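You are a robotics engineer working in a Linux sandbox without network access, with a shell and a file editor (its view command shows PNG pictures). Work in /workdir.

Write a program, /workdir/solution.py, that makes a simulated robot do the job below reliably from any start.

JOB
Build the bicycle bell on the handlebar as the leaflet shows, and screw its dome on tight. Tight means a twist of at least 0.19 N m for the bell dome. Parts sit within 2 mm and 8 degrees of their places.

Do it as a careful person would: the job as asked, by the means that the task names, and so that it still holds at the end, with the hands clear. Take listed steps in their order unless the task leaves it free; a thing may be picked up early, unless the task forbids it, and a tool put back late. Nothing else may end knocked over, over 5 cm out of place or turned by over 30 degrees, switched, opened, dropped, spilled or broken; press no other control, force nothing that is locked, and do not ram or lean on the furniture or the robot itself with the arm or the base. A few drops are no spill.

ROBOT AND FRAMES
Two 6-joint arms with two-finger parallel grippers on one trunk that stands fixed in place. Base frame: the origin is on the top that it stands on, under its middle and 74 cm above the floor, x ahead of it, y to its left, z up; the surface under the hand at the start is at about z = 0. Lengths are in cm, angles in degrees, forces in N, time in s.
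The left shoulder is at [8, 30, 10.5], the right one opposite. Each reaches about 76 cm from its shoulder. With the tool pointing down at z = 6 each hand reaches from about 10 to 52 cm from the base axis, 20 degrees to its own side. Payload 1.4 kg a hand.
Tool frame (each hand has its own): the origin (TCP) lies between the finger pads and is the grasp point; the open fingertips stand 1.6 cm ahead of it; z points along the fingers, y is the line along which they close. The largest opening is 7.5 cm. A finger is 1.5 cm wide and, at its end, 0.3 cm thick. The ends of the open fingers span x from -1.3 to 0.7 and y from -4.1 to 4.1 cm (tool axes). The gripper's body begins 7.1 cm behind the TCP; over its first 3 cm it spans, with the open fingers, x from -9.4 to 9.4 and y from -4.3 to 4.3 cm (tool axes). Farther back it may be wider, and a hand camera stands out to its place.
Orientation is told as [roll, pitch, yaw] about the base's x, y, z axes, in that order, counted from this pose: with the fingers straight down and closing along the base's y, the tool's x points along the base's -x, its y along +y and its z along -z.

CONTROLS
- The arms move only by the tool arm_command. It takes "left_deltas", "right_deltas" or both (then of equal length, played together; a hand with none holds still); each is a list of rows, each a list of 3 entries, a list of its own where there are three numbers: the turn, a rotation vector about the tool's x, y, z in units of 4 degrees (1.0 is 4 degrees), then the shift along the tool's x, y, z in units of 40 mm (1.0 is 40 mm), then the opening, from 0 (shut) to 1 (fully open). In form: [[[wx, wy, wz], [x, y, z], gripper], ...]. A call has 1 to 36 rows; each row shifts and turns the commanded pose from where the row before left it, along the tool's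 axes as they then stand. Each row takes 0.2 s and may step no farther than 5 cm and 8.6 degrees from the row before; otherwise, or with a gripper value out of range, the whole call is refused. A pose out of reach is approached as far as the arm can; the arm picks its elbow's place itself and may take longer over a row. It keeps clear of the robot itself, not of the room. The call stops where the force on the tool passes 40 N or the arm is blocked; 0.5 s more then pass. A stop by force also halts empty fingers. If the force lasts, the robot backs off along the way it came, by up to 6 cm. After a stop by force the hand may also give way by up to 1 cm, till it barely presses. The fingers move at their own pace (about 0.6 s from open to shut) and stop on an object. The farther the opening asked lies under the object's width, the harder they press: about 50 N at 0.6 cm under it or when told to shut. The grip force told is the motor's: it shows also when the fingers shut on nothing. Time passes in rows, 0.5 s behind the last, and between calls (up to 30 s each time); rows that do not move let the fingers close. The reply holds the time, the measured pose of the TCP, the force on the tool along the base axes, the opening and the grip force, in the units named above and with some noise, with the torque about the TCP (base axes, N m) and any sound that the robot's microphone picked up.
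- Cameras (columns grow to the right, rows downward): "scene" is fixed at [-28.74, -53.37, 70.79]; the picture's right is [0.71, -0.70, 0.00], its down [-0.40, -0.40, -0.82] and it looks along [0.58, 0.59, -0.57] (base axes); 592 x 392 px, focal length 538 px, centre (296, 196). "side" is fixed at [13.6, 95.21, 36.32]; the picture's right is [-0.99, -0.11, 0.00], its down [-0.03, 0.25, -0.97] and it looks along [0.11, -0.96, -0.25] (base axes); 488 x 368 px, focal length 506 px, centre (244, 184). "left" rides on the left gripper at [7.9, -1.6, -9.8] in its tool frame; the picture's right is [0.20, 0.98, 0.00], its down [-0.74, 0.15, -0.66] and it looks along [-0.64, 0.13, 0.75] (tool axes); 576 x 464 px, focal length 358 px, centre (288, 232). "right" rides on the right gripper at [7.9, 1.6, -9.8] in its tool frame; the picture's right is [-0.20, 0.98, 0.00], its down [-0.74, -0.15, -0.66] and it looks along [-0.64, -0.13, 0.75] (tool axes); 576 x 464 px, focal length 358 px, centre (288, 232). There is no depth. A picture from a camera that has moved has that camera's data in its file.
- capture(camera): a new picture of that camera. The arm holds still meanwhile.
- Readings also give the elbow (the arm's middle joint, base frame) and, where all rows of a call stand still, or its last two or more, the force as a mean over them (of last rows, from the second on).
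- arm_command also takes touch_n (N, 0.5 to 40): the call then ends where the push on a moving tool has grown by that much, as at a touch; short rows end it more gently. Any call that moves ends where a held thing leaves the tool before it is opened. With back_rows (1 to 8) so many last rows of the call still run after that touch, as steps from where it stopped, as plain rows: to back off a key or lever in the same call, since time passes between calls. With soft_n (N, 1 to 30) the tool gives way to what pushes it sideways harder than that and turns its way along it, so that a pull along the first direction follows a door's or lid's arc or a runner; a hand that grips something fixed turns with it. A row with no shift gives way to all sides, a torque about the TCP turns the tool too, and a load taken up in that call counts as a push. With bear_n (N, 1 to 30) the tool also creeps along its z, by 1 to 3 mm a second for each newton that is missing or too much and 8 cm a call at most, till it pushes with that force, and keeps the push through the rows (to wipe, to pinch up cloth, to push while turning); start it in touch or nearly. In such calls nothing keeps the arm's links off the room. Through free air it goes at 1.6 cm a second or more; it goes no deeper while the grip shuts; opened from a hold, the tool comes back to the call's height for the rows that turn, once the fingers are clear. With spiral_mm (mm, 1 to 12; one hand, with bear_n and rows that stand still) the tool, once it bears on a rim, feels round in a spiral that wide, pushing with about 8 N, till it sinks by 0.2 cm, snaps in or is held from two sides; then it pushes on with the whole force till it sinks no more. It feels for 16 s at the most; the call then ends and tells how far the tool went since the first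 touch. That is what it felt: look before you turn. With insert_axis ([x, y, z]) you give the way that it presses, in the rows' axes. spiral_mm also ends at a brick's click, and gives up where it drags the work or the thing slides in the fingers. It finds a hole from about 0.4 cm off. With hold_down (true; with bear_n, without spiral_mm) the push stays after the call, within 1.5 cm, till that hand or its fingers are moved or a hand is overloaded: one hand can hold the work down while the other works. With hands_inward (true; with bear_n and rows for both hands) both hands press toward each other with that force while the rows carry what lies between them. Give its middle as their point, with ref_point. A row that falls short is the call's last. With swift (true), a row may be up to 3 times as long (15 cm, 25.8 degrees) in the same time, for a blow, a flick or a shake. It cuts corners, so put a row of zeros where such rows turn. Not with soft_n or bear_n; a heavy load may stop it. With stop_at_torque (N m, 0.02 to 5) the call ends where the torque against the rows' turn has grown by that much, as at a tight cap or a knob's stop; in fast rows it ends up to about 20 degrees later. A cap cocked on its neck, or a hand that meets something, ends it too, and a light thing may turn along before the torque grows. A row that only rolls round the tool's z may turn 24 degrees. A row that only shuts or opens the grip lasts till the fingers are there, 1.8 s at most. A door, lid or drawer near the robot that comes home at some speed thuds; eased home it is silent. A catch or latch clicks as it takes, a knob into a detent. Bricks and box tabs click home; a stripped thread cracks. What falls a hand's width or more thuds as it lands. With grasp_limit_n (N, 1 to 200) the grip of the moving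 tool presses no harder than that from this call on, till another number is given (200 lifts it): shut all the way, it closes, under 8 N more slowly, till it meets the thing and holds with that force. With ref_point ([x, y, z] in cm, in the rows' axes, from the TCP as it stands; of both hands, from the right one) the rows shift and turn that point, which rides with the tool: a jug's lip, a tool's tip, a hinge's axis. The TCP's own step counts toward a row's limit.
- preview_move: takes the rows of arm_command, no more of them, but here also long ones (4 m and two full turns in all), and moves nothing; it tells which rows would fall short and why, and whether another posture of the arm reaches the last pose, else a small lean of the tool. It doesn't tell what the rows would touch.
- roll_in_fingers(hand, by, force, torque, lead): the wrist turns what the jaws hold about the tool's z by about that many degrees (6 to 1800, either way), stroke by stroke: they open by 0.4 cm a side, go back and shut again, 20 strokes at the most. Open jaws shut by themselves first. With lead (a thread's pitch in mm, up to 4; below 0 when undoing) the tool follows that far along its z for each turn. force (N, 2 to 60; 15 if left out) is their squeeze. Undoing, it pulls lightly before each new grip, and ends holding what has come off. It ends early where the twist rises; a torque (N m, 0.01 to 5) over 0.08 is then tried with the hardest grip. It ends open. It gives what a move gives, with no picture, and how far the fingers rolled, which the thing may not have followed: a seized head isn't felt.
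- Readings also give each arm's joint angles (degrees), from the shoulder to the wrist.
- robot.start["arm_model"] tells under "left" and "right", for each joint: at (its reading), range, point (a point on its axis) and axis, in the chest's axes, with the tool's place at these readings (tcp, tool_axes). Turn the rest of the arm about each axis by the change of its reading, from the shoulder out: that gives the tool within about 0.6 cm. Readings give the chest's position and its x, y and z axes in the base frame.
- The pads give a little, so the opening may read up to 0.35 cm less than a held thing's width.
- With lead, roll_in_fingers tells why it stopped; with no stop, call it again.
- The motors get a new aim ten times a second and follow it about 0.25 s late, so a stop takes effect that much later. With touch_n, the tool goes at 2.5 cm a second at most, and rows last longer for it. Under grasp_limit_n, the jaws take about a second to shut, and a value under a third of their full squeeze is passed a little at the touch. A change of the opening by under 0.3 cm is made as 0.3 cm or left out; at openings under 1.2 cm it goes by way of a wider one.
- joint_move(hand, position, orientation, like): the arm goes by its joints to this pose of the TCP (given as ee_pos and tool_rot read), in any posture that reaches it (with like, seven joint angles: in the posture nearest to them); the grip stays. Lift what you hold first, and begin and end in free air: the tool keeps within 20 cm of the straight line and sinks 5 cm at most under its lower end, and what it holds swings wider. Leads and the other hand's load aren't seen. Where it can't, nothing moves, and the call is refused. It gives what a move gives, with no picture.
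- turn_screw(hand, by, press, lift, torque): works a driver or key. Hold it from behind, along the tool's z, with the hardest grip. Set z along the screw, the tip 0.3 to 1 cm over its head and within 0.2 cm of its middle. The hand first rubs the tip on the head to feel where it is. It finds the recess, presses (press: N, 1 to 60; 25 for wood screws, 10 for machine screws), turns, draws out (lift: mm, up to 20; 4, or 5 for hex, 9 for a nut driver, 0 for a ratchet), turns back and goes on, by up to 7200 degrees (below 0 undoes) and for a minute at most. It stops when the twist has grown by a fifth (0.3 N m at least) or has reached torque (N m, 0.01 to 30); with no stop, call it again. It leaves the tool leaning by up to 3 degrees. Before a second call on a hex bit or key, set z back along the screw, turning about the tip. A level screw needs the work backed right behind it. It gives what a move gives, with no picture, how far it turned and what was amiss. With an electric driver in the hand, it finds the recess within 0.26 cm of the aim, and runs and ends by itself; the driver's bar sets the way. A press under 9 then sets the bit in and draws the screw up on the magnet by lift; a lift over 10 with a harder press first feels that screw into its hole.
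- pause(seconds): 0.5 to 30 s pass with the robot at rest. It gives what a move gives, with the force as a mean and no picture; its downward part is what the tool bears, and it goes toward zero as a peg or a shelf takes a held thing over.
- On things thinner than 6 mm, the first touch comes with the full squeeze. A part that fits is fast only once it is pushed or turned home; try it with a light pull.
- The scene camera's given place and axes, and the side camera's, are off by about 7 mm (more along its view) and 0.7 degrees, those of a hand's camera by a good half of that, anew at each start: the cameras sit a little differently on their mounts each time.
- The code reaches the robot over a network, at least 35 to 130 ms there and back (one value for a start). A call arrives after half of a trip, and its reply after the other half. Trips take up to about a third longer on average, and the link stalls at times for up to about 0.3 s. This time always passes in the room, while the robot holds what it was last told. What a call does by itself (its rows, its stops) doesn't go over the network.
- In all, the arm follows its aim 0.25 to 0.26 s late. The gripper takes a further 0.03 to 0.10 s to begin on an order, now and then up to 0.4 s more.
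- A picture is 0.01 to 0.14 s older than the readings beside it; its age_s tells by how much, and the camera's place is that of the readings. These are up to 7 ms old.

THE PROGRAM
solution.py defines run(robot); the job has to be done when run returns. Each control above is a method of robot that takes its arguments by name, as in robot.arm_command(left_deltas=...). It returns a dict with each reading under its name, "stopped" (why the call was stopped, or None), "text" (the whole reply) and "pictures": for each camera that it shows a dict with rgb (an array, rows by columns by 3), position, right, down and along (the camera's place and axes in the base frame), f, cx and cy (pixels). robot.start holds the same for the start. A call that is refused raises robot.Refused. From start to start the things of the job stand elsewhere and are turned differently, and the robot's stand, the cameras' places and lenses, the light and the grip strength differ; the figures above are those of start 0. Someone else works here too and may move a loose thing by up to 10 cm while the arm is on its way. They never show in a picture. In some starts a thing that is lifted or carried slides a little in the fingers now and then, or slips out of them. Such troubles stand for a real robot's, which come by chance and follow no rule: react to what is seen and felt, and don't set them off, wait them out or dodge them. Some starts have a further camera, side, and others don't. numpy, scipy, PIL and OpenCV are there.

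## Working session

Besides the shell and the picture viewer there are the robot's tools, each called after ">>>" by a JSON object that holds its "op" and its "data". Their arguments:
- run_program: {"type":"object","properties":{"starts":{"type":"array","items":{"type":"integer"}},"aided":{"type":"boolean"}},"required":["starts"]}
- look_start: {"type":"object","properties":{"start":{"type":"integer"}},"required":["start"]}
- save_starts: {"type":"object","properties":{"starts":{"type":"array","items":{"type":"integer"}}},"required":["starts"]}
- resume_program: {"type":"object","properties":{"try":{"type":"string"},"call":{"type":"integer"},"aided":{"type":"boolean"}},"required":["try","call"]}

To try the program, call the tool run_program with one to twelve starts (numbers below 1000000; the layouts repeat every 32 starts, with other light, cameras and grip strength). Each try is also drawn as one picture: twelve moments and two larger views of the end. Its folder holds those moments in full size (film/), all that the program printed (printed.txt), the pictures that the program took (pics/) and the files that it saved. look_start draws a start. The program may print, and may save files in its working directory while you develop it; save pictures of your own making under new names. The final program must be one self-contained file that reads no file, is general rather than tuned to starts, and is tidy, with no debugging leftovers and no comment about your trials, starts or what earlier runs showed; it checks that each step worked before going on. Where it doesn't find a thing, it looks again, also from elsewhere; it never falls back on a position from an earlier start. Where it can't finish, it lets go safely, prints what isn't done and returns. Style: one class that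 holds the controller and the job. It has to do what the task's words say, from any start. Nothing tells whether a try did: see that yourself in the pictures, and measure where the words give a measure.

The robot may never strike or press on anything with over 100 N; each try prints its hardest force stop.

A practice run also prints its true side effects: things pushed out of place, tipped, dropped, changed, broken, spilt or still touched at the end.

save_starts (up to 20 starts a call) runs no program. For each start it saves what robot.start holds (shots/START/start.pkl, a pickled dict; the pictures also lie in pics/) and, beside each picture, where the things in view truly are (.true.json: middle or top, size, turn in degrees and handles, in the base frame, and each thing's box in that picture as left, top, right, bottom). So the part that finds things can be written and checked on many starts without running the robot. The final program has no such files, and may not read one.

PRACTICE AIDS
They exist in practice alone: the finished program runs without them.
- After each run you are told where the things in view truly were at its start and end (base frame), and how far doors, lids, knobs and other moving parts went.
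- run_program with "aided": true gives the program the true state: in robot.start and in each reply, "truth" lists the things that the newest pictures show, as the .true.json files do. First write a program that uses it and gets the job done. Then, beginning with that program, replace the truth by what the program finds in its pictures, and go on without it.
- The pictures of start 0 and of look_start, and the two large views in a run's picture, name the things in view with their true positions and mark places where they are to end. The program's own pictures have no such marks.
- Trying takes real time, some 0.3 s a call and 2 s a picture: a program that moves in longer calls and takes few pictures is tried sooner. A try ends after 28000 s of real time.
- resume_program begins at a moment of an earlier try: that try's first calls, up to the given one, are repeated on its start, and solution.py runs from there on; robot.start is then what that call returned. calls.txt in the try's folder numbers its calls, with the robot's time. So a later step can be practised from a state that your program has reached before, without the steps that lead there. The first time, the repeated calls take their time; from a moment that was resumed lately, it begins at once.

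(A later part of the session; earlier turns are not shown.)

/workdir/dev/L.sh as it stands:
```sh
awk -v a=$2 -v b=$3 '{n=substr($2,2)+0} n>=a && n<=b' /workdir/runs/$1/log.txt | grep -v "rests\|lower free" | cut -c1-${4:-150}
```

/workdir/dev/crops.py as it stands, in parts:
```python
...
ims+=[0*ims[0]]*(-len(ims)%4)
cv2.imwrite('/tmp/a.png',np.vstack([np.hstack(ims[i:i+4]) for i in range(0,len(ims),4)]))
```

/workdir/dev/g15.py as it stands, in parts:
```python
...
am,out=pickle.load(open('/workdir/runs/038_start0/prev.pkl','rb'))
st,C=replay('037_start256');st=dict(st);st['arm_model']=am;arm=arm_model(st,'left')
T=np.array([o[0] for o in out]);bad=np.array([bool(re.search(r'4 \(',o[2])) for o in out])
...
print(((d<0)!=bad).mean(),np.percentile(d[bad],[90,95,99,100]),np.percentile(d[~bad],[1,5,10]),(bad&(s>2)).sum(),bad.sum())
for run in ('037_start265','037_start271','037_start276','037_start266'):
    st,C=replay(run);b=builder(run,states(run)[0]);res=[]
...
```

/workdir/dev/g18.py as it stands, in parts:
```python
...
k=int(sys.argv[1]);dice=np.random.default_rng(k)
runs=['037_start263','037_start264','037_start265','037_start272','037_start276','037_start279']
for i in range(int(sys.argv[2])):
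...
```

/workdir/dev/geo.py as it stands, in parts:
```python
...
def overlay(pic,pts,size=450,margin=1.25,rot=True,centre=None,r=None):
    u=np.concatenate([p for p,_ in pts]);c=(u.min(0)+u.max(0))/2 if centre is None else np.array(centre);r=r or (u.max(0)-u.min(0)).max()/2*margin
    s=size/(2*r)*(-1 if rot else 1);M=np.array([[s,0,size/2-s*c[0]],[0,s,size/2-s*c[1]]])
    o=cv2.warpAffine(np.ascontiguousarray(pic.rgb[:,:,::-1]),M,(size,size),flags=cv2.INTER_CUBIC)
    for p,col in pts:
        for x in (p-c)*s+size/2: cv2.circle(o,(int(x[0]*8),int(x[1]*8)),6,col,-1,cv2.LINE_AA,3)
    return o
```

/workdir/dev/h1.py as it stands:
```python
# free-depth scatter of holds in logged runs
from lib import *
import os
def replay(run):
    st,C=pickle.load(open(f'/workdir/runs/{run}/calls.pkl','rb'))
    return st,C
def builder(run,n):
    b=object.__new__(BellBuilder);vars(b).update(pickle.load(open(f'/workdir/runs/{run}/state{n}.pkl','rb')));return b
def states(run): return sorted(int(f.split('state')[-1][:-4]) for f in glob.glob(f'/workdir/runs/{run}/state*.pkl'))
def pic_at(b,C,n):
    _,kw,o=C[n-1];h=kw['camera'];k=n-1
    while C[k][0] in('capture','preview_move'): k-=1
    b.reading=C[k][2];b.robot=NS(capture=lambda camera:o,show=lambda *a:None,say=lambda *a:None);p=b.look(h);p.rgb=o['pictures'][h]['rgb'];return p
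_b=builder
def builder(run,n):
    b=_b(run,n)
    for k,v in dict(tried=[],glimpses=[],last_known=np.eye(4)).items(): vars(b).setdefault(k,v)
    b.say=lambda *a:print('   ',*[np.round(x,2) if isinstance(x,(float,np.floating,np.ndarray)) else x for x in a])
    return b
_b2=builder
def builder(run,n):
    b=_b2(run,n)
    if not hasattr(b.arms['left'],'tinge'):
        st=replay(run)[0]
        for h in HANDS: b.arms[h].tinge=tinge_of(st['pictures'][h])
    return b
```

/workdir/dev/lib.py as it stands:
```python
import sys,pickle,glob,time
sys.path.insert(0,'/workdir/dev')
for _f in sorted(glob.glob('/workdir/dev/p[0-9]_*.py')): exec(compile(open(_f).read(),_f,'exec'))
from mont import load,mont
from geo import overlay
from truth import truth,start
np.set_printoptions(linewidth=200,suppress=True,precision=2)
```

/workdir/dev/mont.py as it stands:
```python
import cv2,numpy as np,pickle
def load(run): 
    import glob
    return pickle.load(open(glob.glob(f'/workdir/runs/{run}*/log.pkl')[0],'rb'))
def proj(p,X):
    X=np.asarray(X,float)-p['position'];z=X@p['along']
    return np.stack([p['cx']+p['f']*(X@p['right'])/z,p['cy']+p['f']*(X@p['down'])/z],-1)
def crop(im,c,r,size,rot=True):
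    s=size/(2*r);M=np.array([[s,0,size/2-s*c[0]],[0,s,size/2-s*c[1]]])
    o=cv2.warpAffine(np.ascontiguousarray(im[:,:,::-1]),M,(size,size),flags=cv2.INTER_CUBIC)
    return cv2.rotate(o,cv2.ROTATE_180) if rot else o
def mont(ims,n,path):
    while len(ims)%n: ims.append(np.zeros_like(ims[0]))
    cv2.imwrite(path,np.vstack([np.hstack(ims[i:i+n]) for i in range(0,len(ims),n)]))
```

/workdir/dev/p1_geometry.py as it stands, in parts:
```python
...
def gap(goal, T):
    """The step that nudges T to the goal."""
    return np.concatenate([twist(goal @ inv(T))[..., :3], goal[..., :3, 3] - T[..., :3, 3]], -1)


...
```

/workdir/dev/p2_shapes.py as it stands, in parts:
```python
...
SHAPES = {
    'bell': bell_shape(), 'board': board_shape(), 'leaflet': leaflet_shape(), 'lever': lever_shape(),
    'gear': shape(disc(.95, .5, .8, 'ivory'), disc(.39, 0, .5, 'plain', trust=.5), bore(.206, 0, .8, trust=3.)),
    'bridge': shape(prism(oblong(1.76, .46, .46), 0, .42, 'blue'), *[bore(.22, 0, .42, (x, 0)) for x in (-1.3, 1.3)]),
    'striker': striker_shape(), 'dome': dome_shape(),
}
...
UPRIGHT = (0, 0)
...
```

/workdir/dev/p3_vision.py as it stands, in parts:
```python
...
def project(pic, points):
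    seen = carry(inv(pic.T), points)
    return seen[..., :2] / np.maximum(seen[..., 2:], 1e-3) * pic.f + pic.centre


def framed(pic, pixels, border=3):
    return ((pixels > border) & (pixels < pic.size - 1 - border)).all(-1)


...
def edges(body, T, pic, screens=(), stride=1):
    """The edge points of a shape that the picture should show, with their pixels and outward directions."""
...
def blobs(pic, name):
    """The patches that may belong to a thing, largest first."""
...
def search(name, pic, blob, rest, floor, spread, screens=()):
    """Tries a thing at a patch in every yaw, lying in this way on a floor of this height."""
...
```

>>> {"op": "resume_program", "data": {"try": "037_start263", "call": 279, "aided": true}}

```text
start 263: the program ran to its end; ended at 1618 s after 704 calls; force stops 0; side effects: none; picture: runs/039_start263/film.png
truly, at the start (base frame, cm): thumb lever middle [21.9, 23.9, 1.9], turned -26.0 degrees; bell dome middle [30.9, -34.3, 1.3], turned -24.0 degrees; bell leaflet middle [58.5, 21.7, 13.3], turned -83.0 degrees; bell parts board middle [27.3, 17.8, 1.1], turned -93.0 degrees
truly, at the end (base frame, cm): thumb lever middle [28.1, -6.8, 7.9], turned -89.0 degrees; gear middle [30.5, -4.7, 7.6], turned 78.0 degrees; bridge middle [29.5, -5.5, 8.3], turned 43.0 degrees; striker middle [30.5, -6.0, 8.4], turned -91.0 degrees; bell dome middle [30.5, -6.0, 9.1], turned -127.0 degrees; bell parts board middle [25.5, 15.6, 1.1], turned -88.0 degrees; bell leaflet middle [58.5, 21.7, 13.3], turned -83.0 degrees; blue plug middle [20.2, 75.0, 0.8], turned 0.0 degrees; white plug middle [11.2, 75.1, 0.6], turned 0.0 degrees
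 479.8 #293 TROUBLE the striker lay out of easy reach
 502.1 #304 TROUBLE the bridge is not on its pin
 521.7 #310 TROUBLE the bridge is no longer where it was
 741.9 #501 TROUBLE the striker has turned too far in the fingers
 768.0 #517 TROUBLE the bridge is not on its pin
 800.7 #531 TROUBLE the fingers missed the bridge
   [544 arm_command] STOP stopped in row 6 (right hand): the held thing left the tool; the commanded pose is now the measured one []
 823.9 #544 TROUBLE the bridge has slipped out of the fingers
 840.5 #555 TROUBLE a finger has come down on something by the bridge
 856.9 #566 TROUBLE a finger has come down on something by the bridge
 885.0 #578 TROUBLE a finger has come down on something by the bridge
 941.7 #600 TROUBLE the bridge lay out of easy reach
1198.5 #713 TROUBLE the fingers missed the bridge
```

```bash
cd /workdir/dev; sh L.sh 039_start263 280 730 170 | grep -v "== check\|line up\|release\|true TRUE" | head -150
```

```text
 436.6 #280 == advance striker
 436.6 #280 no plan 40.94 39.01
 436.6 #280 drag striker 2.0 60 right 4.57 [7. 0. 0.] [  0.     9.5    0.    31.98 -13.81   1.75]
 462.1 #282 anchor bell 0.0 0.0 [ 0.  0. -0.  0.  0.  0.]
 470.5 #288 lower bears [ 0.19  0.42 -0.12 -0.12  0.15  0.24] 1.02 5.9
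 474.7 #291 dragging 1.19 [-0.02  0.04  0.22  0.04  0.07  0.2 ]
 479.8 #293 TROUBLE the striker lay out of easy reach
 487.4 #297 spotted striker 0.7 1.0 [  1.11   1.53 178.54  37.   -13.69  -0.09]
 487.4 #298 anchor bell 0.18 0.16 [-0.4   0.09  0.39  0.06 -0.51 -0.97]
 495.8 #300 anchor bell 0.55 0.52 [-0.53  0.19 -0.1   0.09  0.4  -0.09]
 495.8 #300 inspect bridge 0.24 1.0 [ 0.03 -0.24  3.09 -0.01 -0.01  0.5 ]
 498.9 #302 anchor bell 0.46 0.62 [-0.28  0.16 -0.05  0.01  0.54 -0.12]
 498.9 #302 inspect bridge 0.2 1.0 [ 0.94  0.29  4.01 -0.01 -0.02  0.43]
 502.1 #304 anchor bell 0.52 0.85 [-0.24  0.16 -0.17 -0.23  0.63 -0.04]
 502.1 #304 inspect bridge 0.23 1.0 [ 0.77  0.57  5.37 -0.   -0.02  0.5 ]
 502.1 #304 TROUBLE the bridge is not on its pin
 503.7 #306 anchor bell 0.64 0.83 [ 0.02  0.    0.    0.   -0.01 -0.  ]
 503.7 #306 inspect bridge 0.24 1.0 [ 0.77  0.52  5.27  0.   -0.02  0.5 ]
 503.7 #306 astray bridge 0.62 0.7 [  53.73  -94.4  -102.86   -0.51    0.05    0.96]
 511.4 #308 anchor bell 0.43 0.84 [ 0.34  0.35 -0.04 -0.47  0.44  0.04]
 511.4 #308 inspect bridge 0.18 0.92 [ 3.67  1.89 -4.37  0.05 -0.04  0.04]
 511.4 #308 astray bridge 0.67 0.89 [ 0.32  0.01 47.64 -0.77  0.21  0.99]
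 511.4 #308 == take_off bridge
 511.4 #308 plan bridge right stop 1 total 0.83 efforts 0.25 0.58 pick [  0.     0.   -43.84  28.71  -5.9   10.24] put [  0.     0.   -48.66  28.62  -5.54   9.8 ] w 3.52
 521.7 #310 anchor bell 0.4 0.52 [-0.03 -0.   -0.16  0.13  0.38 -0.1 ]
 521.7 #310 hover bridge [ 0.23  0.28  5.94  1.68  1.94  0.1  -0.08 -0.26] 1.0 [ 0.12  0.04 -0.4  -0.11  0.31 -0.06]
 521.7 #310 TROUBLE the bridge is no longer where it was
 523.5 #312 anchor bell 0.57 0.57 [-0.51 -0.12 -0.13  0.    0.02 -0.01]
 523.5 #312 inspect bridge 0.2 1.0 [ 0.38  0.11  3.79 -0.   -0.01  0.45]
 523.5 #312 astray bridge 0.56 0.75 [  45.15 -107.58  -93.12   -0.62    0.08    1.24]
 534.0 #314 anchor bell 0.51 0.87 [ 0.2   0.85  0.08 -0.42  0.15  0.06]
 534.0 #314 inspect bridge 0.73 0.37 [ 0.56  0.19  6.46  0.01 -0.02 -0.44]
 534.0 #315 anchor bell 0.56 0.85 [ 0.04  0.22 -0.02  0.    0.01 -0.01]
 534.0 #315 inspect bridge 0.72 0.37 [ 0.54  0.1   6.46  0.01 -0.02 -0.43]
 534.0 #316 anchor bell 0.57 0.85 [ 0.02 -0.01 -0.   -0.    0.   -0.01]
 534.0 #316 inspect lever 0.68 0.51 [ 1.93 -2.47  0.07  0.    0.   -0.  ]
 534.0 #316 == advance striker
 534.0 #316 plan striker right stop 1 total 0.39 efforts 0.11 0.28 pick [  3.09  -3.17  88.51  37.01 -13.77   2.34] put [-0.05 -4.   -1.47 29.51 -5.99 10.04] w 4.29
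 542.3 #318 hover striker [ 0.69  0.7   2.55  0.13  0.06  0.    0.07 -0.03] 1.0 [ 0.53  0.32 -0.27 -0.48 -0.06 -0.04]
 550.5 #323 lower bears [-0.25  0.23 -0.07 -0.11 -0.05 -0.54] 0.57 4.7
 551.3 #324 touch [ 0.    0.   -0.72] -0.54 drift [0.   0.   0.   0.   0.   0.05]
 563.3 #335 lower bears [-0.25  0.14  0.12 -0.11 -0.05  0.12] 0.4 5.3
 564.2 #336 touch [-0.5  -2.5  -0.72] 0.12 drift [0.   0.   0.   0.   0.   0.05]
 568.2 #339 close striker [0.62 0.68] 1.0 [ 1.13 -0.09 -0.05 -0.01  0.13  0.01]
 574.0 #345 grip 4.13 54.3
 574.0 #345 off [-0.    0.22  0.    0.08  0.    0.01]
 582.7 #349 anchor bell 0.44 0.68 [ 0.2  -0.18 -0.2  -0.08  0.72 -0.08]
 582.7 #349 hold striker [0.59 0.6 ] [-0.16 -1.   -0.05 -0.    0.   -0.  ] TRUE dz -0.05 free 0.07 tilt 1
 587.2 #354 anchor bell 0.6 0.63 [ 0.09  0.06 -0.1  -0.02  0.01  0.09]
 587.2 #354 hold striker [0.62 0.62] [-0.06 -0.39 -0.04 -0.    0.   -0.  ] TRUE dz -0.05 free 0.06 tilt 2
 589.8 #357 anchor bell 0.59 0.65 [-0.21  0.14 -0.12  0.02 -0.1  -0.06]
 589.8 #357 hold striker [0.61 0.61] [-0.08 -0.54 -0.16 -0.01  0.   -0.  ] TRUE dz -0.04 free 0.09 tilt 2
 592.4 #360 anchor bell 0.63 0.64 [-0.16 -0.    0.05 -0.   -0.04 -0.02]
 592.4 #360 hold striker [0.6  0.61] [-0.07  0.02  0.02  0.    0.   -0.  ] TRUE dz -0.08 free 0.10 tilt 3
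 606.1 #375 lower bears [ 0.03  0.05 -0.05 -0.1  -0.02 -0.48] 0.94 3.7
 606.9 #377 anchor bell 0.57 0.58 [ 0.09 -0.09  0.03 -0.03  0.03  0.04]
 606.9 #377 hold striker [0.59 0.59] [ 0.02 -1.31  0.35 -0.    0.   -0.  ] TRUE dz -0.06 free 0.16 tilt 2
 606.9 #377 home? [ 0.13  1.27  0.33 -0.1   0.06 -0.51]
 610.6 #380 anchor bell 0.64 0.64 [-0.14  0.13  0.15 -0.06  0.01 -0.05]
 610.6 #380 inspect striker 0.72 0.97 [ 0.51 -3.43  1.64  0.01 -0.    0.73]
 610.6 #380 grasp seated striker right 0.26 4.29
 616.6 #383 anchor bell 0.53 0.63 [ 0.38 -0.18 -0.18 -0.05  0.71 -0.03]
 619.4 #386 anchor bell 0.59 0.53 [-0.03  0.09 -0.12 -0.08  0.02 -0.03]
 624.4 #391 grip 4.1 54.8
 624.4 #391 off [ 0.   -0.02 -0.    0.07  0.   -0.06]
 626.9 #394 lower bears [ 0.17  0.04 -0.24  0.    0.   -0.72] 0.43 4.5
 630.6 #398 anchor bell 0.59 0.58 [-0.04 -0.02  0.08 -0.02 -0.    0.03]
 630.6 #398 inspect striker 0.7 0.95 [-1.91 -4.1   1.21  0.01 -0.    0.62]
 630.6 #398 grasp seated striker right 0.3 4.29
 638.3 #403 anchor bell 0.51 0.63 [ 0.36 -0.21 -0.26 -0.05  0.71 -0.03]
 642.7 #408 anchor bell 0.57 0.54 [-0.02  0.19 -0.1  -0.11  0.05  0.01]
 648.2 #413 grip 4.13 54.0
 648.2 #413 off [-0.   -0.05  0.    0.04  0.   -0.11]
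 652.4 #417 anchor bell 0.51 0.68 [ 0.49 -0.04 -0.45  0.02  0.7   0.  ]
 652.4 #417 hold striker [0.61 0.61] [-0.02 -0.67 -1.49  0.05  0.01  0.01] TRUE dz -0.28 free -0.17 tilt 4
 655.1 #420 anchor bell 0.56 0.66 [-0.08  0.02  0.04 -0.09 -0.   -0.07]
 655.1 #420 hold striker [0.6 0.6] [-0.04 -0.01 -0.02 -0.    0.    0.  ] TRUE dz -0.27 free -0.18 tilt 3
 658.5 #424 anchor bell 0.57 0.6 [-0.11  0.04  0.08 -0.04  0.04  0.04]
 658.5 #424 hold striker [0.61 0.61] [ 0.   -0.33  0.06 -0.01  0.    0.  ] TRUE dz -0.26 free -0.17 tilt 4
 661.9 #427 lower bears [-0.27  0.37  0.06 -0.07  0.04 -2.4 ] 0.5 5.1
 662.7 #429 anchor bell 0.55 0.6 [-0.09  0.09  0.04 -0.01 -0.02 -0.02]
 662.7 #429 hold striker [0.6 0.6] [ 0.01 -0.08 -0.   -0.   -0.    0.  ] TRUE dz -0.25 free -0.17 tilt 3
 662.7 #429 home? [-0.36  0.53  0.01 -0.07  0.01 -2.45]
 667.9 #435 anchor bell 0.58 0.64 [ 0.23 -0.13  0.11 -0.03  0.09  0.01]
 667.9 #435 hold striker [0.64 0.67] [ 0.5  -1.33  0.57 -0.03 -0.   -0.  ] TRUE dz -0.13 free -0.03 tilt 4
 670.4 #438 anchor bell 0.57 0.65 [-0.17  0.17 -0.29  0.09 -0.19 -0.02]
 670.4 #438 hold striker [0.64 0.65] [ 0.39 -0.37  0.3  -0.01 -0.01  0.  ] TRUE dz -0.13 free -0.03 tilt 3
 674.6 #443 anchor bell 0.59 0.65 [-0.06  0.   -0.01 -0.05  0.06  0.  ]
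 674.6 #443 hold striker [0.65 0.67] [ 0.4  -0.19  0.28 -0.   -0.01 -0.  ] TRUE dz -0.10 free -0.02 tilt 3
 677.1 #446 anchor bell 0.62 0.64 [-0.06 -0.12  0.19 -0.04  0.07 -0.  ]
 677.1 #446 hold striker [0.64 0.65] [ 0.26 -0.06  0.15 -0.   -0.    0.  ] TRUE dz -0.10 free -0.02 tilt 3
 688.9 #459 lower bears [-0.25  0.24  0.03 -0.08  0.05 -0.98] 1.09 4.3
 689.7 #461 anchor bell 0.53 0.53 [ 0.07  0.05 -0.22  0.01 -0.05  0.01]
 689.7 #461 hold striker [0.63 0.64] [ 0.2  -0.17 -0.03  0.   -0.   -0.  ] TRUE dz -0.10 free 0.03 tilt 3
 689.7 #461 home? [ 0.1   0.26 -0.2  -0.05  0.02 -1.08]
 693.4 #464 anchor bell 0.61 0.56 [-0.06 -0.01  0.32 -0.05  0.01 -0.03]
 693.4 #464 inspect striker 0.66 1.0 [ 3.25  1.1  -1.43 -0.01  0.    1.22]
 693.4 #464 grasp seated striker right 0.3 1.25
 702.1 #467 anchor bell 0.6 0.62 [ 0.55  1.12 -0.14 -0.32  0.38  0.03]
 705.0 #470 anchor bell 0.58 0.58 [ 0.01  0.37 -0.01 -0.07 -0.05 -0.06]
 709.9 #475 grip 1.13 38.1
 709.9 #475 off [ 0.   -0.08  0.    0.02 -0.   -0.05]
 713.2 #479 lower bears [-0.15  0.18  0.05  0.02  0.   -1.11] 0.56 3.7
 717.0 #483 anchor bell 0.51 0.61 [-0.04 -0.06 -0.19  0.09 -0.07  0.03]
 717.0 #483 inspect striker 0.76 1.0 [ 5.64 -0.03 -1.91 -0.01 -0.01  1.21]
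 717.0 #483 grasp seated striker right 0.47 1.25
 730.2 #489 anchor bell 0.68 0.38 [-0.09  0.3  -0.06  0.29  0.41 -0.1 ]
 733.0 #492 anchor bell 0.67 0.4 [-0.41  0.37  0.01 -0.09  0.08 -0.02]
 737.8 #497 grip 1.08 45.4
 737.8 #497 off [ 0.    1.24 -0.    0.44 -0.   -0.02]
 741.9 #501 anchor bell 0.64 0.36 [-0.53 -0.    0.77  0.36  0.39 -0.17]
 741.9 #501 hold striker [0.2 0.2] [0.27 0.11 0.58 0.16 0.04 0.  ] TRUE dz -0.34 free -0.06 tilt 2
 741.9 #501 moved? 0.73 [  3.24   3.68 -20.37   0.31  -0.59   0.02]
 741.9 #501 TROUBLE the striker has turned too far in the fingers
 748.1 #503 hold striker [0.71 0.72] [-0.34 -0.16 -0.14 -0.    0.01  0.  ] TRUE dz -0.48 free -0.04 tilt 6
 752.5 #507 lower bears [-0.01  0.2  -0.13 -0.09  0.05 -0.45] 0.35 3.8
 756.0 #511 anchor bell 0.48 0.19 [ 0.95  0.22 -0.13 -0.54  0.05 -0.01]
 756.0 #511 inspect bridge 0.0 0.0 [0. 0. 0. 0. 0. 0.]
 760.2 #513 anchor bell 0.63 0.85 [ 0.17  0.39 -0.33 -0.24  0.43  0.  ]
 760.2 #513 inspect bridge 0.12 1.0 [ 0.24 -0.71 -6.95  0.   -0.    0.17]
 764.1 #515 anchor bell 0.61 0.89 [ 0.56  0.67 -0.05 -0.49  0.33  0.05]
 764.1 #515 inspect bridge 0.05 0.95 [ 0.61 -0.43  3.72  0.   -0.    0.45]
 768.0 #517 anchor bell 0.54 0.85 [ 0.16  1.07  0.   -0.28  0.03  0.05]
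 768.0 #517 inspect bridge 0.08 0.93 [-0.27 -0.27  2.77 -0.    0.    0.06]
 768.0 #517 TROUBLE the bridge is not on its pin
 769.6 #519 anchor bell 0.53 0.84 [ 0.02  0.05  0.   -0.01 -0.    0.  ]
 769.6 #519 inspect bridge 0.08 0.81 [-0.06  0.29  1.4   0.    0.    0.02]
 769.6 #519 astray bridge 0.64 0.82 [ 73.78 -78.29 -98.76  -0.56  -0.73   0.95]
 781.3 #521 anchor bell 0.57 0.53 [-0.62  0.25 -0.04  0.08  0.32 -0.06]
 781.3 #521 inspect bridge 0.07 0.81 [-0.16  0.21 -1.56  0.01  0.    0.01]
 781.3 #521 astray bridge 0.78 0.9 [86.75 42.4  64.99 -0.98 -0.54  0.72]
 781.3 #521 == take_off bridge
 781.3 #521 plan bridge right stop 0 total 6.97 efforts 0.77 0.77 pick [ 11.46 -23.19 -25.77  28.12  -6.66   9.54] put [ 11.46 -23.19 -25.77  28.12  -6.66   9.54] w 3.52
 791.9 #523 anchor bell 0.4 0.5 [ 0.01  0.03 -1.16  0.32  0.59 -0.16]
 791.9 #523 hover bridge [ 0.82  0.84 -0.73 -2.59 -0.33 -0.05  0.01  0.05] 0.93 [-0.68 -0.86 -1.43 -0.13 -0.03  0.03]
 791.9 #523 no touch
 795.2 #525 close bridge [0.71 0.78] 0.9 [-0.09 -0.25 -0.51 -0.06  0.03 -0.  ]
 800.7 #531 grip 4.19 54.9
 800.7 #531 TROUBLE the fingers missed the bridge
 803.6 #534 anchor bell 0.53 0.55 [ 1.59  0.09  1.5  -0.15  0.02  0.17]
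 803.6 #534 inspect bridge 0.28 1.0 [ 0.27 -0.57  4.26 -0.   -0.    0.49]
 803.6 #534 astray bridge 0.8 0.81 [ 69.15 -88.77 -94.16  -0.63  -0.67   0.8 ]
 803.6 #534 == take_off bridge
 803.6 #534 plan bridge right stop 0 total 5.93 efforts 0.6 0.6 pick [ 13.91   2.08 -26.8   28.48  -6.81   9.69] put [ 13.91   2.08 -26.8   28.48  -6.81   9.69] w 3.52
 813.5 #536 anchor bell 0.61 0.66 [-0.    0.04 -0.15  0.1   0.51 -0.14]
 813.5 #536 hover bridge [ 0.73  0.79  2.58  1.31  1.29  0.03  0.   -0.07] 0.98 [ 1.13  1.78  3.1   0.17 -0.11  0.02]
 813.5 #536 no touch
 816.8 #538 close bridge [0.73 0.79] 0.97 [ 0.25  0.31  0.31 -0.08  0.06 -0.  ]
 822.2 #543 grip 3.35 55.0
 822.2 #543 off [-0.    0.15 -0.   -0.05  0.   -0.06]
```

```bash
cd /workdir/dev; cat crops.py; grep -n "inspect bridge" ../runs/037_start263/log.txt | head -5; python - <<'E'
from h1 import *
from mont import mont
ims=[]
for run,base,ns,stn in (('037_start263',0,(253,254,259,263,265,267,269,271,273,275,280),255),('039_start263',280,(300,304,308,310,314,380),280)):
    st,C=replay(run);b=builder('037_start263',stn)
    for n in ns:
        k=n-base
        if C[k-1][0]!='capture': continue
        p=pic_at(b,C,k);c=b.places['bell'][:3,3]+Z*.6;px=project(p,c)
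        if not framed(p,px): continue
        r=int(4*p.f/norm(c-p.T[:3,3]));im=cv2.getRectSubPix(p.rgb,(2*r,2*r),tuple(px.astype(float)));im=cv2.resize(im,(330,330),interpolation=cv2.INTER_CUBIC)[...,::-1].copy()
        cv2.putText(im,f'{run[:3]} {n}',(3,14),0,.5,(0,255,255));ims.append(im)
mont(ims,5,'/tmp/a.png')
E
```

```text
# python crops.py RUN:call[,call..] ... : enlarged crops round the fingertips
import sys,pickle,numpy as np,cv2
from mont import mont
ims=[]
for a in sys.argv[1:]:
    run,ns=a.split(':');st,C=pickle.load(open(f'/workdir/runs/{run}/calls.pkl','rb'))
    off=int(open(f'/workdir/runs/{run}/calls.txt').read().strip().split('\n')[-1].split()[0])-len(C)
    for n in map(int,ns.split(',')):
        _,kw,o=C[n-1-off];h=kw['camera'];rgb=o['pictures'][h]['rgb'];cx=288;cy=200
        im=((rgb/255.)**.7*255).astype(np.uint8)[cy-110:cy+90,cx-100:cx+100][::-1,::-1,::-1]
        im=cv2.resize(im,(450,450),interpolation=cv2.INTER_CUBIC);cv2.putText(im,f'{run[-2:]} #{n}',(3,14),0,.5,(0,255,255));ims.append(im)
ims+=[0*ims[0]]*(-len(ims)%4)
cv2.imwrite('/tmp/a.png',np.vstack([np.hstack(ims[i:i+4]) for i in range(0,len(ims),4)]))
189: 365.2 #254 inspect bridge 0.6 0.67 [ 0.68  0.05  6.2   0.01 -0.01 -0.27]
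208: 428.5 #277 inspect bridge 0.67 0.44 [ 1.59 -0.26  2.63  0.01  0.01  0.15]
226: 531.2 #324 inspect bridge 0.21 1.0 [ 0.15 -0.11  2.7  -0.   -0.01  0.49]
228: 534.2 #326 inspect bridge 0.23 1.0 [ 0.2  -0.19  4.05 -0.01 -0.01  0.43]
230: 537.3 #328 inspect bridge 0.22 1.0 [ 0.63  0.3   5.33 -0.   -0.02  0.48]
```

View /tmp/a.png

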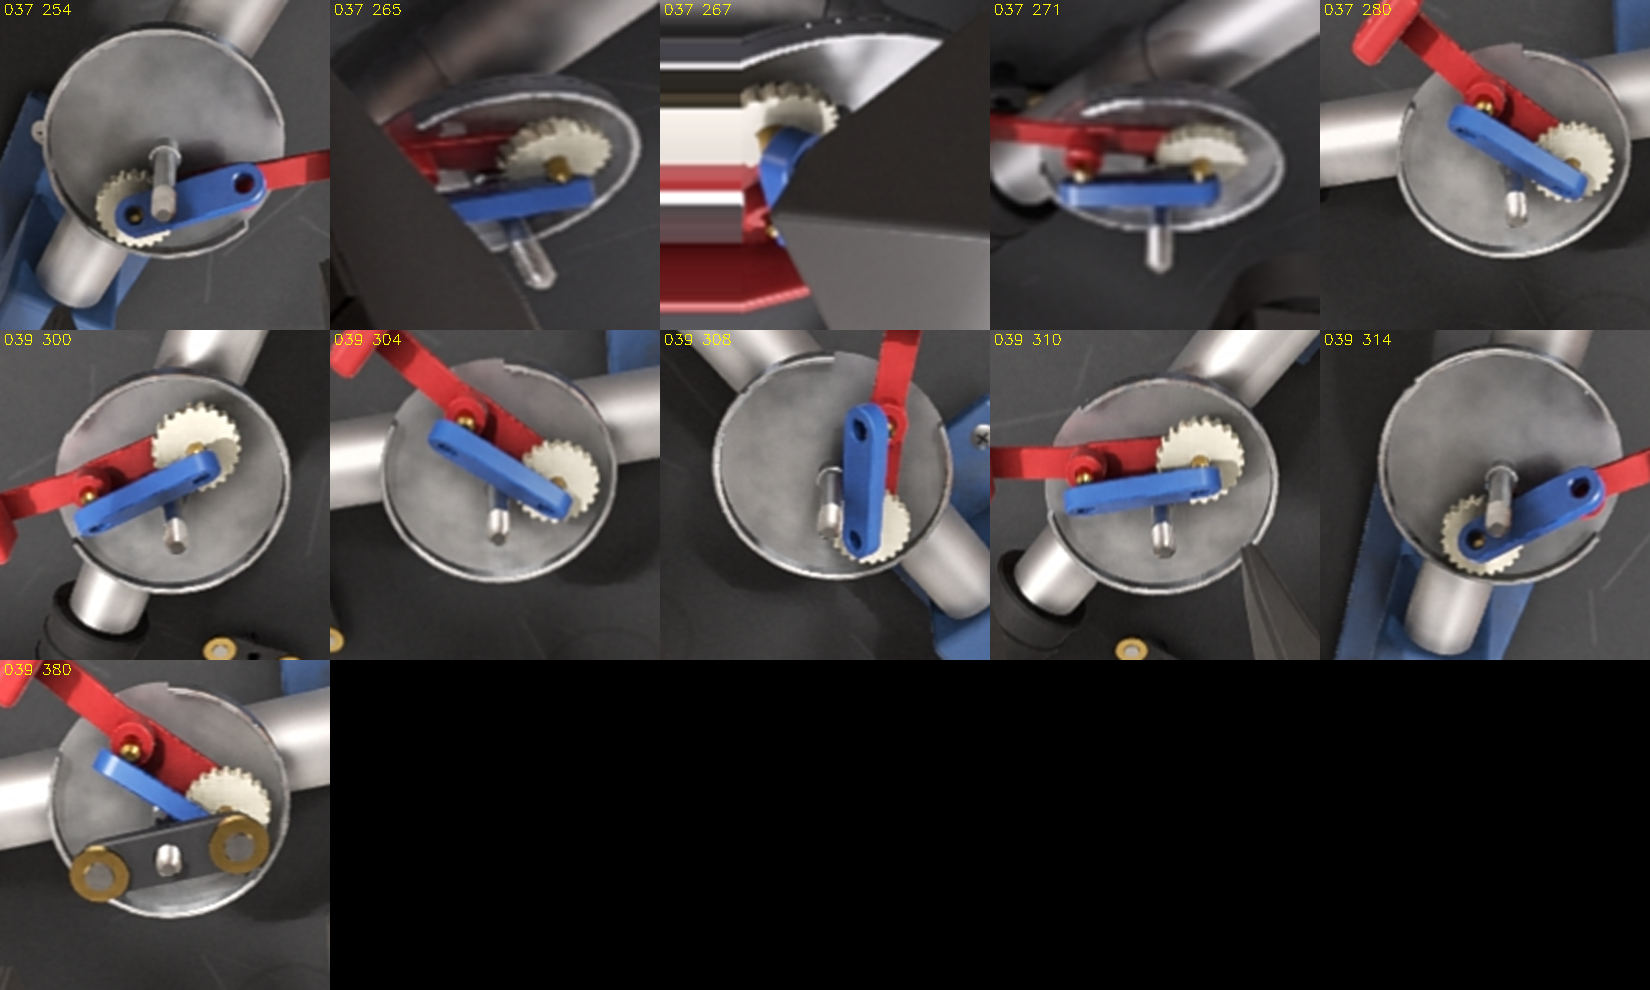

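```bash
cd /workdir/dev; sh L.sh 037_start263 188 256 150 | grep -v "== check\|release\|true TRUE" | head -50; cat > g19.py <<'E'
import glob,re,numpy as np
np.set_printoptions(linewidth=200,suppress=True,precision=2)
D={}
for f in glob.glob('/workdir/runs/03[5-7]_*/log.txt'):
    if '263' in f or '266' in f: continue
    for l in open(f):
        m=re.search(r'#(\d+) inspect (\w+) ([\d.]+) ([\d.]+) \[(.*)\]',l)
        if m: D.setdefault(m[2],[]).append((f.split('/')[-2][-7:],int(m[1]),float(m[3]),float(m[4]),*map(float,m[5].split())))
th=dict(lever=.3,gear=.45,bridge=.42,striker=.42,dome=.2)
for n,L in D.items():
    L=[x for x in L if x[2]>th[n] and x[3]>.15];A=np.array([x[2:] for x in L])
    print(n,len(L))
    for k,nm in ((0,'match'),(1,'share'),(4,'turn'),(7,'height')): print('   ',nm,np.percentile(A[:,k],[0,2,10,50,90,98,100]))
    print('    tilt',np.percentile(np.hypot(A[:,2],A[:,3]),[50,90,98,100]))
    print('    odd',[(x[0],x[1],x[2],x[3],x[6],x[9]) for x in L if x[9]<-.15 or n=='bridge' and abs(x[6])>2])
E
python g19.py
```

```text
 281.8 #188 anchor bell 0.53 0.68 [-0.4   0.07 -0.36  0.01  0.5  -0.08]
 281.8 #188 inspect gear 0.66 0.73 [-1.81 -1.02 -0.75 -0.01  0.01  0.08]
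 281.8 #189 anchor bell 0.56 0.7 [-0.02 -0.   -0.01 -0.    0.    0.  ]
 281.8 #189 inspect lever 0.77 0.84 [ 0.47 -3.96 -0.69  0.    0.03  0.13]
 281.8 #189 == advance bridge
 281.8 #189 plan bridge right stop 1 total 1.57 efforts 0.82 0.76 pick [ 0.07 -4.    1.97 22.03 13.18  2.91] put [  4.58  -2.07 131.28  28.6   -5.52  
 287.4 #191 anchor board 0.18 0.86 [-0.   -0.02  4.21  0.22 -1.54 -0.07]
 287.4 #191 hover bridge [ 0.49  0.77  4.23 -2.78  2.57 -0.37  0.02  0.76] 1.0 [ 4.3  -3.34 -0.09 -1.05 -0.47  0.99]
 294.4 #196 lower bears [-0.01 -0.29 -0.07  0.04  0.09 -0.68] 0.68 4.6
 295.2 #197 touch [-1.5   0.   -1.17] -0.68 drift [ 0.    0.    0.    0.    0.   -0.87]
 306.0 #206 lower bears [ 0.24 -0.07  0.04  0.02  0.1   0.52] 0.07 4.4
 306.8 #207 touch [1.5  1.5  0.03] 0.52 drift [ 0.    0.    0.    0.    0.   -0.87]
 318.1 #216 lower bears [-0.21  0.1  -0.21 -0.05 -0.09 -0.41] 0.46 4.5
 318.9 #217 touch [-2.5  -2.5  -1.17] -0.41 drift [ 0.    0.    0.    0.    0.   -0.87]
 321.8 #218 no touch
 323.3 #220 close bridge [0.72 0.78] 1.0 [-0.18  0.05  0.39  0.29 -0.16  0.  ]
 328.4 #225 grip 3.38 54.4
 328.4 #225 off [ 0.   -0.11  0.    0.02  0.   -0.06]
 337.6 #230 anchor bell 0.5 0.79 [ 0.28  1.41 -0.27 -0.33  0.   -0.03]
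 337.6 #230 hold bridge [0.67 0.69] [ 0.11  0.3  -0.64 -0.01 -0.03 -0.  ] TRUE dz 0.29 free 0.30 tilt 6
 337.6 #230 line up 3.3 [ 0.16  1.39 -0.94 -0.3   0.04 -0.1 ]
 339.8 #233 anchor bell 0.49 0.82 [-0.16  0.06 -0.06 -0.03 -0.05  0.  ]
 339.8 #233 hold bridge [0.69 0.71] [ 0.1   0.24  0.1   0.   -0.01 -0.  ] TRUE dz 0.30 free 0.31 tilt 5
 339.8 #233 line up 3.3 [-0.01  0.43  0.23 -0.1   0.06  0.11]
 344.9 #239 anchor bell 0.3 0.68 [-0.02  0.13  0.12 -0.05  0.04  0.01]
 344.9 #239 hold bridge [0.67 0.69] [ 0.09  0.19  0.08  0.   -0.01 -0.  ] TRUE dz 0.30 free 0.26 tilt 4
 344.9 #239 line up 1.68 [-0.21 -0.03 -0.01 -0.02 -0.08  0.07]
 348.8 #244 anchor bell 0.31 0.68 [ 0.2  -0.14  0.03  0.05  0.    0.02]
 348.8 #244 hold bridge [0.66 0.68] [ 0.1   0.02  0.   -0.   -0.01 -0.  ] TRUE dz 0.27 free 0.21 tilt 4
 348.8 #244 line up 1.68 [-0.05 -0.08  0.02  0.01 -0.05  0.04]
 360.9 #249 lower bears [-0.18  0.08 -0.06  0.13  0.03 -0.15] 0.41 4.8
 361.8 #251 anchor bell 0.21 0.7 [-0.24  0.06 -0.1   0.05 -0.08 -0.02]
 361.8 #251 hold bridge [0.71 0.73] [ 0.11 -0.23 -0.04  0.    0.01 -0.  ] TRUE dz 0.30 free 0.19 tilt 4
 361.8 #251 home? [-0.53 -0.1  -0.11  0.14  0.07 -0.17]
 365.2 #254 anchor bell 0.35 0.77 [-0.21  0.21  0.12 -0.14 -0.03 -0.06]
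 365.2 #254 inspect bridge 0.6 0.67 [ 0.68  0.05  6.2   0.01 -0.01 -0.27]
 365.2 #255 anchor bell 0.36 0.79 [ 0.    0.06 -0.   -0.    0.    0.  ]
 365.2 #255 inspect lever 0.7 0.53 [ 1.3  -2.97  0.75  0.    0.01  0.02]
 365.2 #255 == advance striker
 365.2 #255 plan striker left stop 3 total 2.05 efforts 0.41 0.25 pick [  -0.      0.   -166.78   24.4   -13.15    2.51] put [ 0.    0.    5.   18.88 
lever 165
    match [0.48 0.53 0.63 0.74 0.82 0.85 0.91]
    share [0.17 0.24 0.36 0.63 0.87 0.93 0.96]
    turn [-6.19 -4.85 -3.3  -0.94  0.67  6.64 36.63]
    height [-0.15 -0.11 -0.07  0.05  0.19  0.29  0.35]
    tilt [3.67 5.3  6.06 6.44]
    odd []
gear 39
    match [0.54 0.57 0.64 0.7  0.76 0.84 0.9 ]
    share [0.16 0.29 0.49 0.55 0.77 0.8  0.8 ]
    turn [-1.64 -1.52 -0.99 -0.18  1.32  1.65  1.86]
    height [-0.14 -0.12 -0.04 -0.01  0.04  0.09  0.14]
    tilt [1.46 3.38 3.62 4.22]
    odd []
bridge 76
    match [0.49 0.54 0.75 0.85 0.91 0.94 0.95]
    share [0.38 0.39 0.46 0.66 0.82 0.9  0.92]
    turn [-3.17 -2.19 -1.06  0.31  1.59  1.89  2.1 ]
    height [-0.19 -0.17 -0.13  0.    0.07  0.15  0.18]
    tilt [1.29 2.51 3.07 3.29]
    odd [('tart256', 290, 0.75, 0.42, 2.1, -0.04), ('tart227', 253, 0.84, 0.65, -0.56, -0.17), ('tart227', 274, 0.81, 0.56, 0.23, -0.16), ('tart271', 212, 0.86, 0.67, -0.15, -0.17), ('tart279', 335, 0.54, 0.42, -3.17, -0.01), ('tart267', 178, 0.89, 0.63, 1.24, -0.17), ('tart110', 202, 0.68, 0.8, -2.53, 0.03), ('tart276', 331, 0.85, 0.64, 1.01, -0.19)]
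striker 36
    match [0.55 0.56 0.62 0.7  0.75 0.8  0.81]
    share [0.49 0.7  0.9  0.93 0.95 0.96 0.96]
    turn [-16.28  -6.98  -2.42   0.01   0.99   1.84   1.92]
    height [0.01 0.01 0.02 0.1  0.29 0.34 0.39]
    tilt [2.35 4.43 4.8  4.91]
    odd []
dome 2
    match [0.45 0.45 0.46 0.51 0.55 0.56 0.56]
    share [0.95 0.95 0.95 0.97 0.99 1.   1.  ]
    turn [0.23 0.25 0.35 0.84 1.33 1.43 1.45]
    height [-0.41 -0.4  -0.38 -0.24 -0.1  -0.08 -0.07]
    tilt [2.43 3.44 3.64 3.69]
    odd [('tart267', 476, 0.56, 1.0, 0.23, -0.41)]
```

```bash
cd /workdir/dev; cat > g20.py <<'E'
from h1 import *
ims=[]
for run in ('037_start256','037_start264','037_start266','037_start271'):
    st,C=replay(run);b=builder(run,states(run)[0]);board=b.places.pop('board')
    caps=[i+1 for i,c in enumerate(C[:28]) if c[0]=='capture']
    for n in caps[7:12]:
        p=pic_at(b,C,n)
        for blob in blobs(p,'board')[:1]:
            f=search('board',p,blob,UPRIGHT,0,[3,3,10,3,3,2]);e=norm((f.T-board)[:3,3])
            if e>1.5 and f.match>.6:
                im=overlay(NS(rgb=p.rgb),[(edges(SHAPES['board'],f.T,p).pixels,(0,255,0)),(edges(SHAPES['board'],board,p).pixels,(255,0,255))],420,centre=project(p,board[:3,3]),r=150)
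                cv2.putText(im,f'{run[-3:]} {n} {f.match:.2f} {f.share:.2f} {gap(f.T,board)[2:].round(1)}',(3,14),0,.5,(0,255,255));ims.append(im)
mont(ims,4,'/tmp/a.png')
E
./py g20.py
```

```text
(no output)
```

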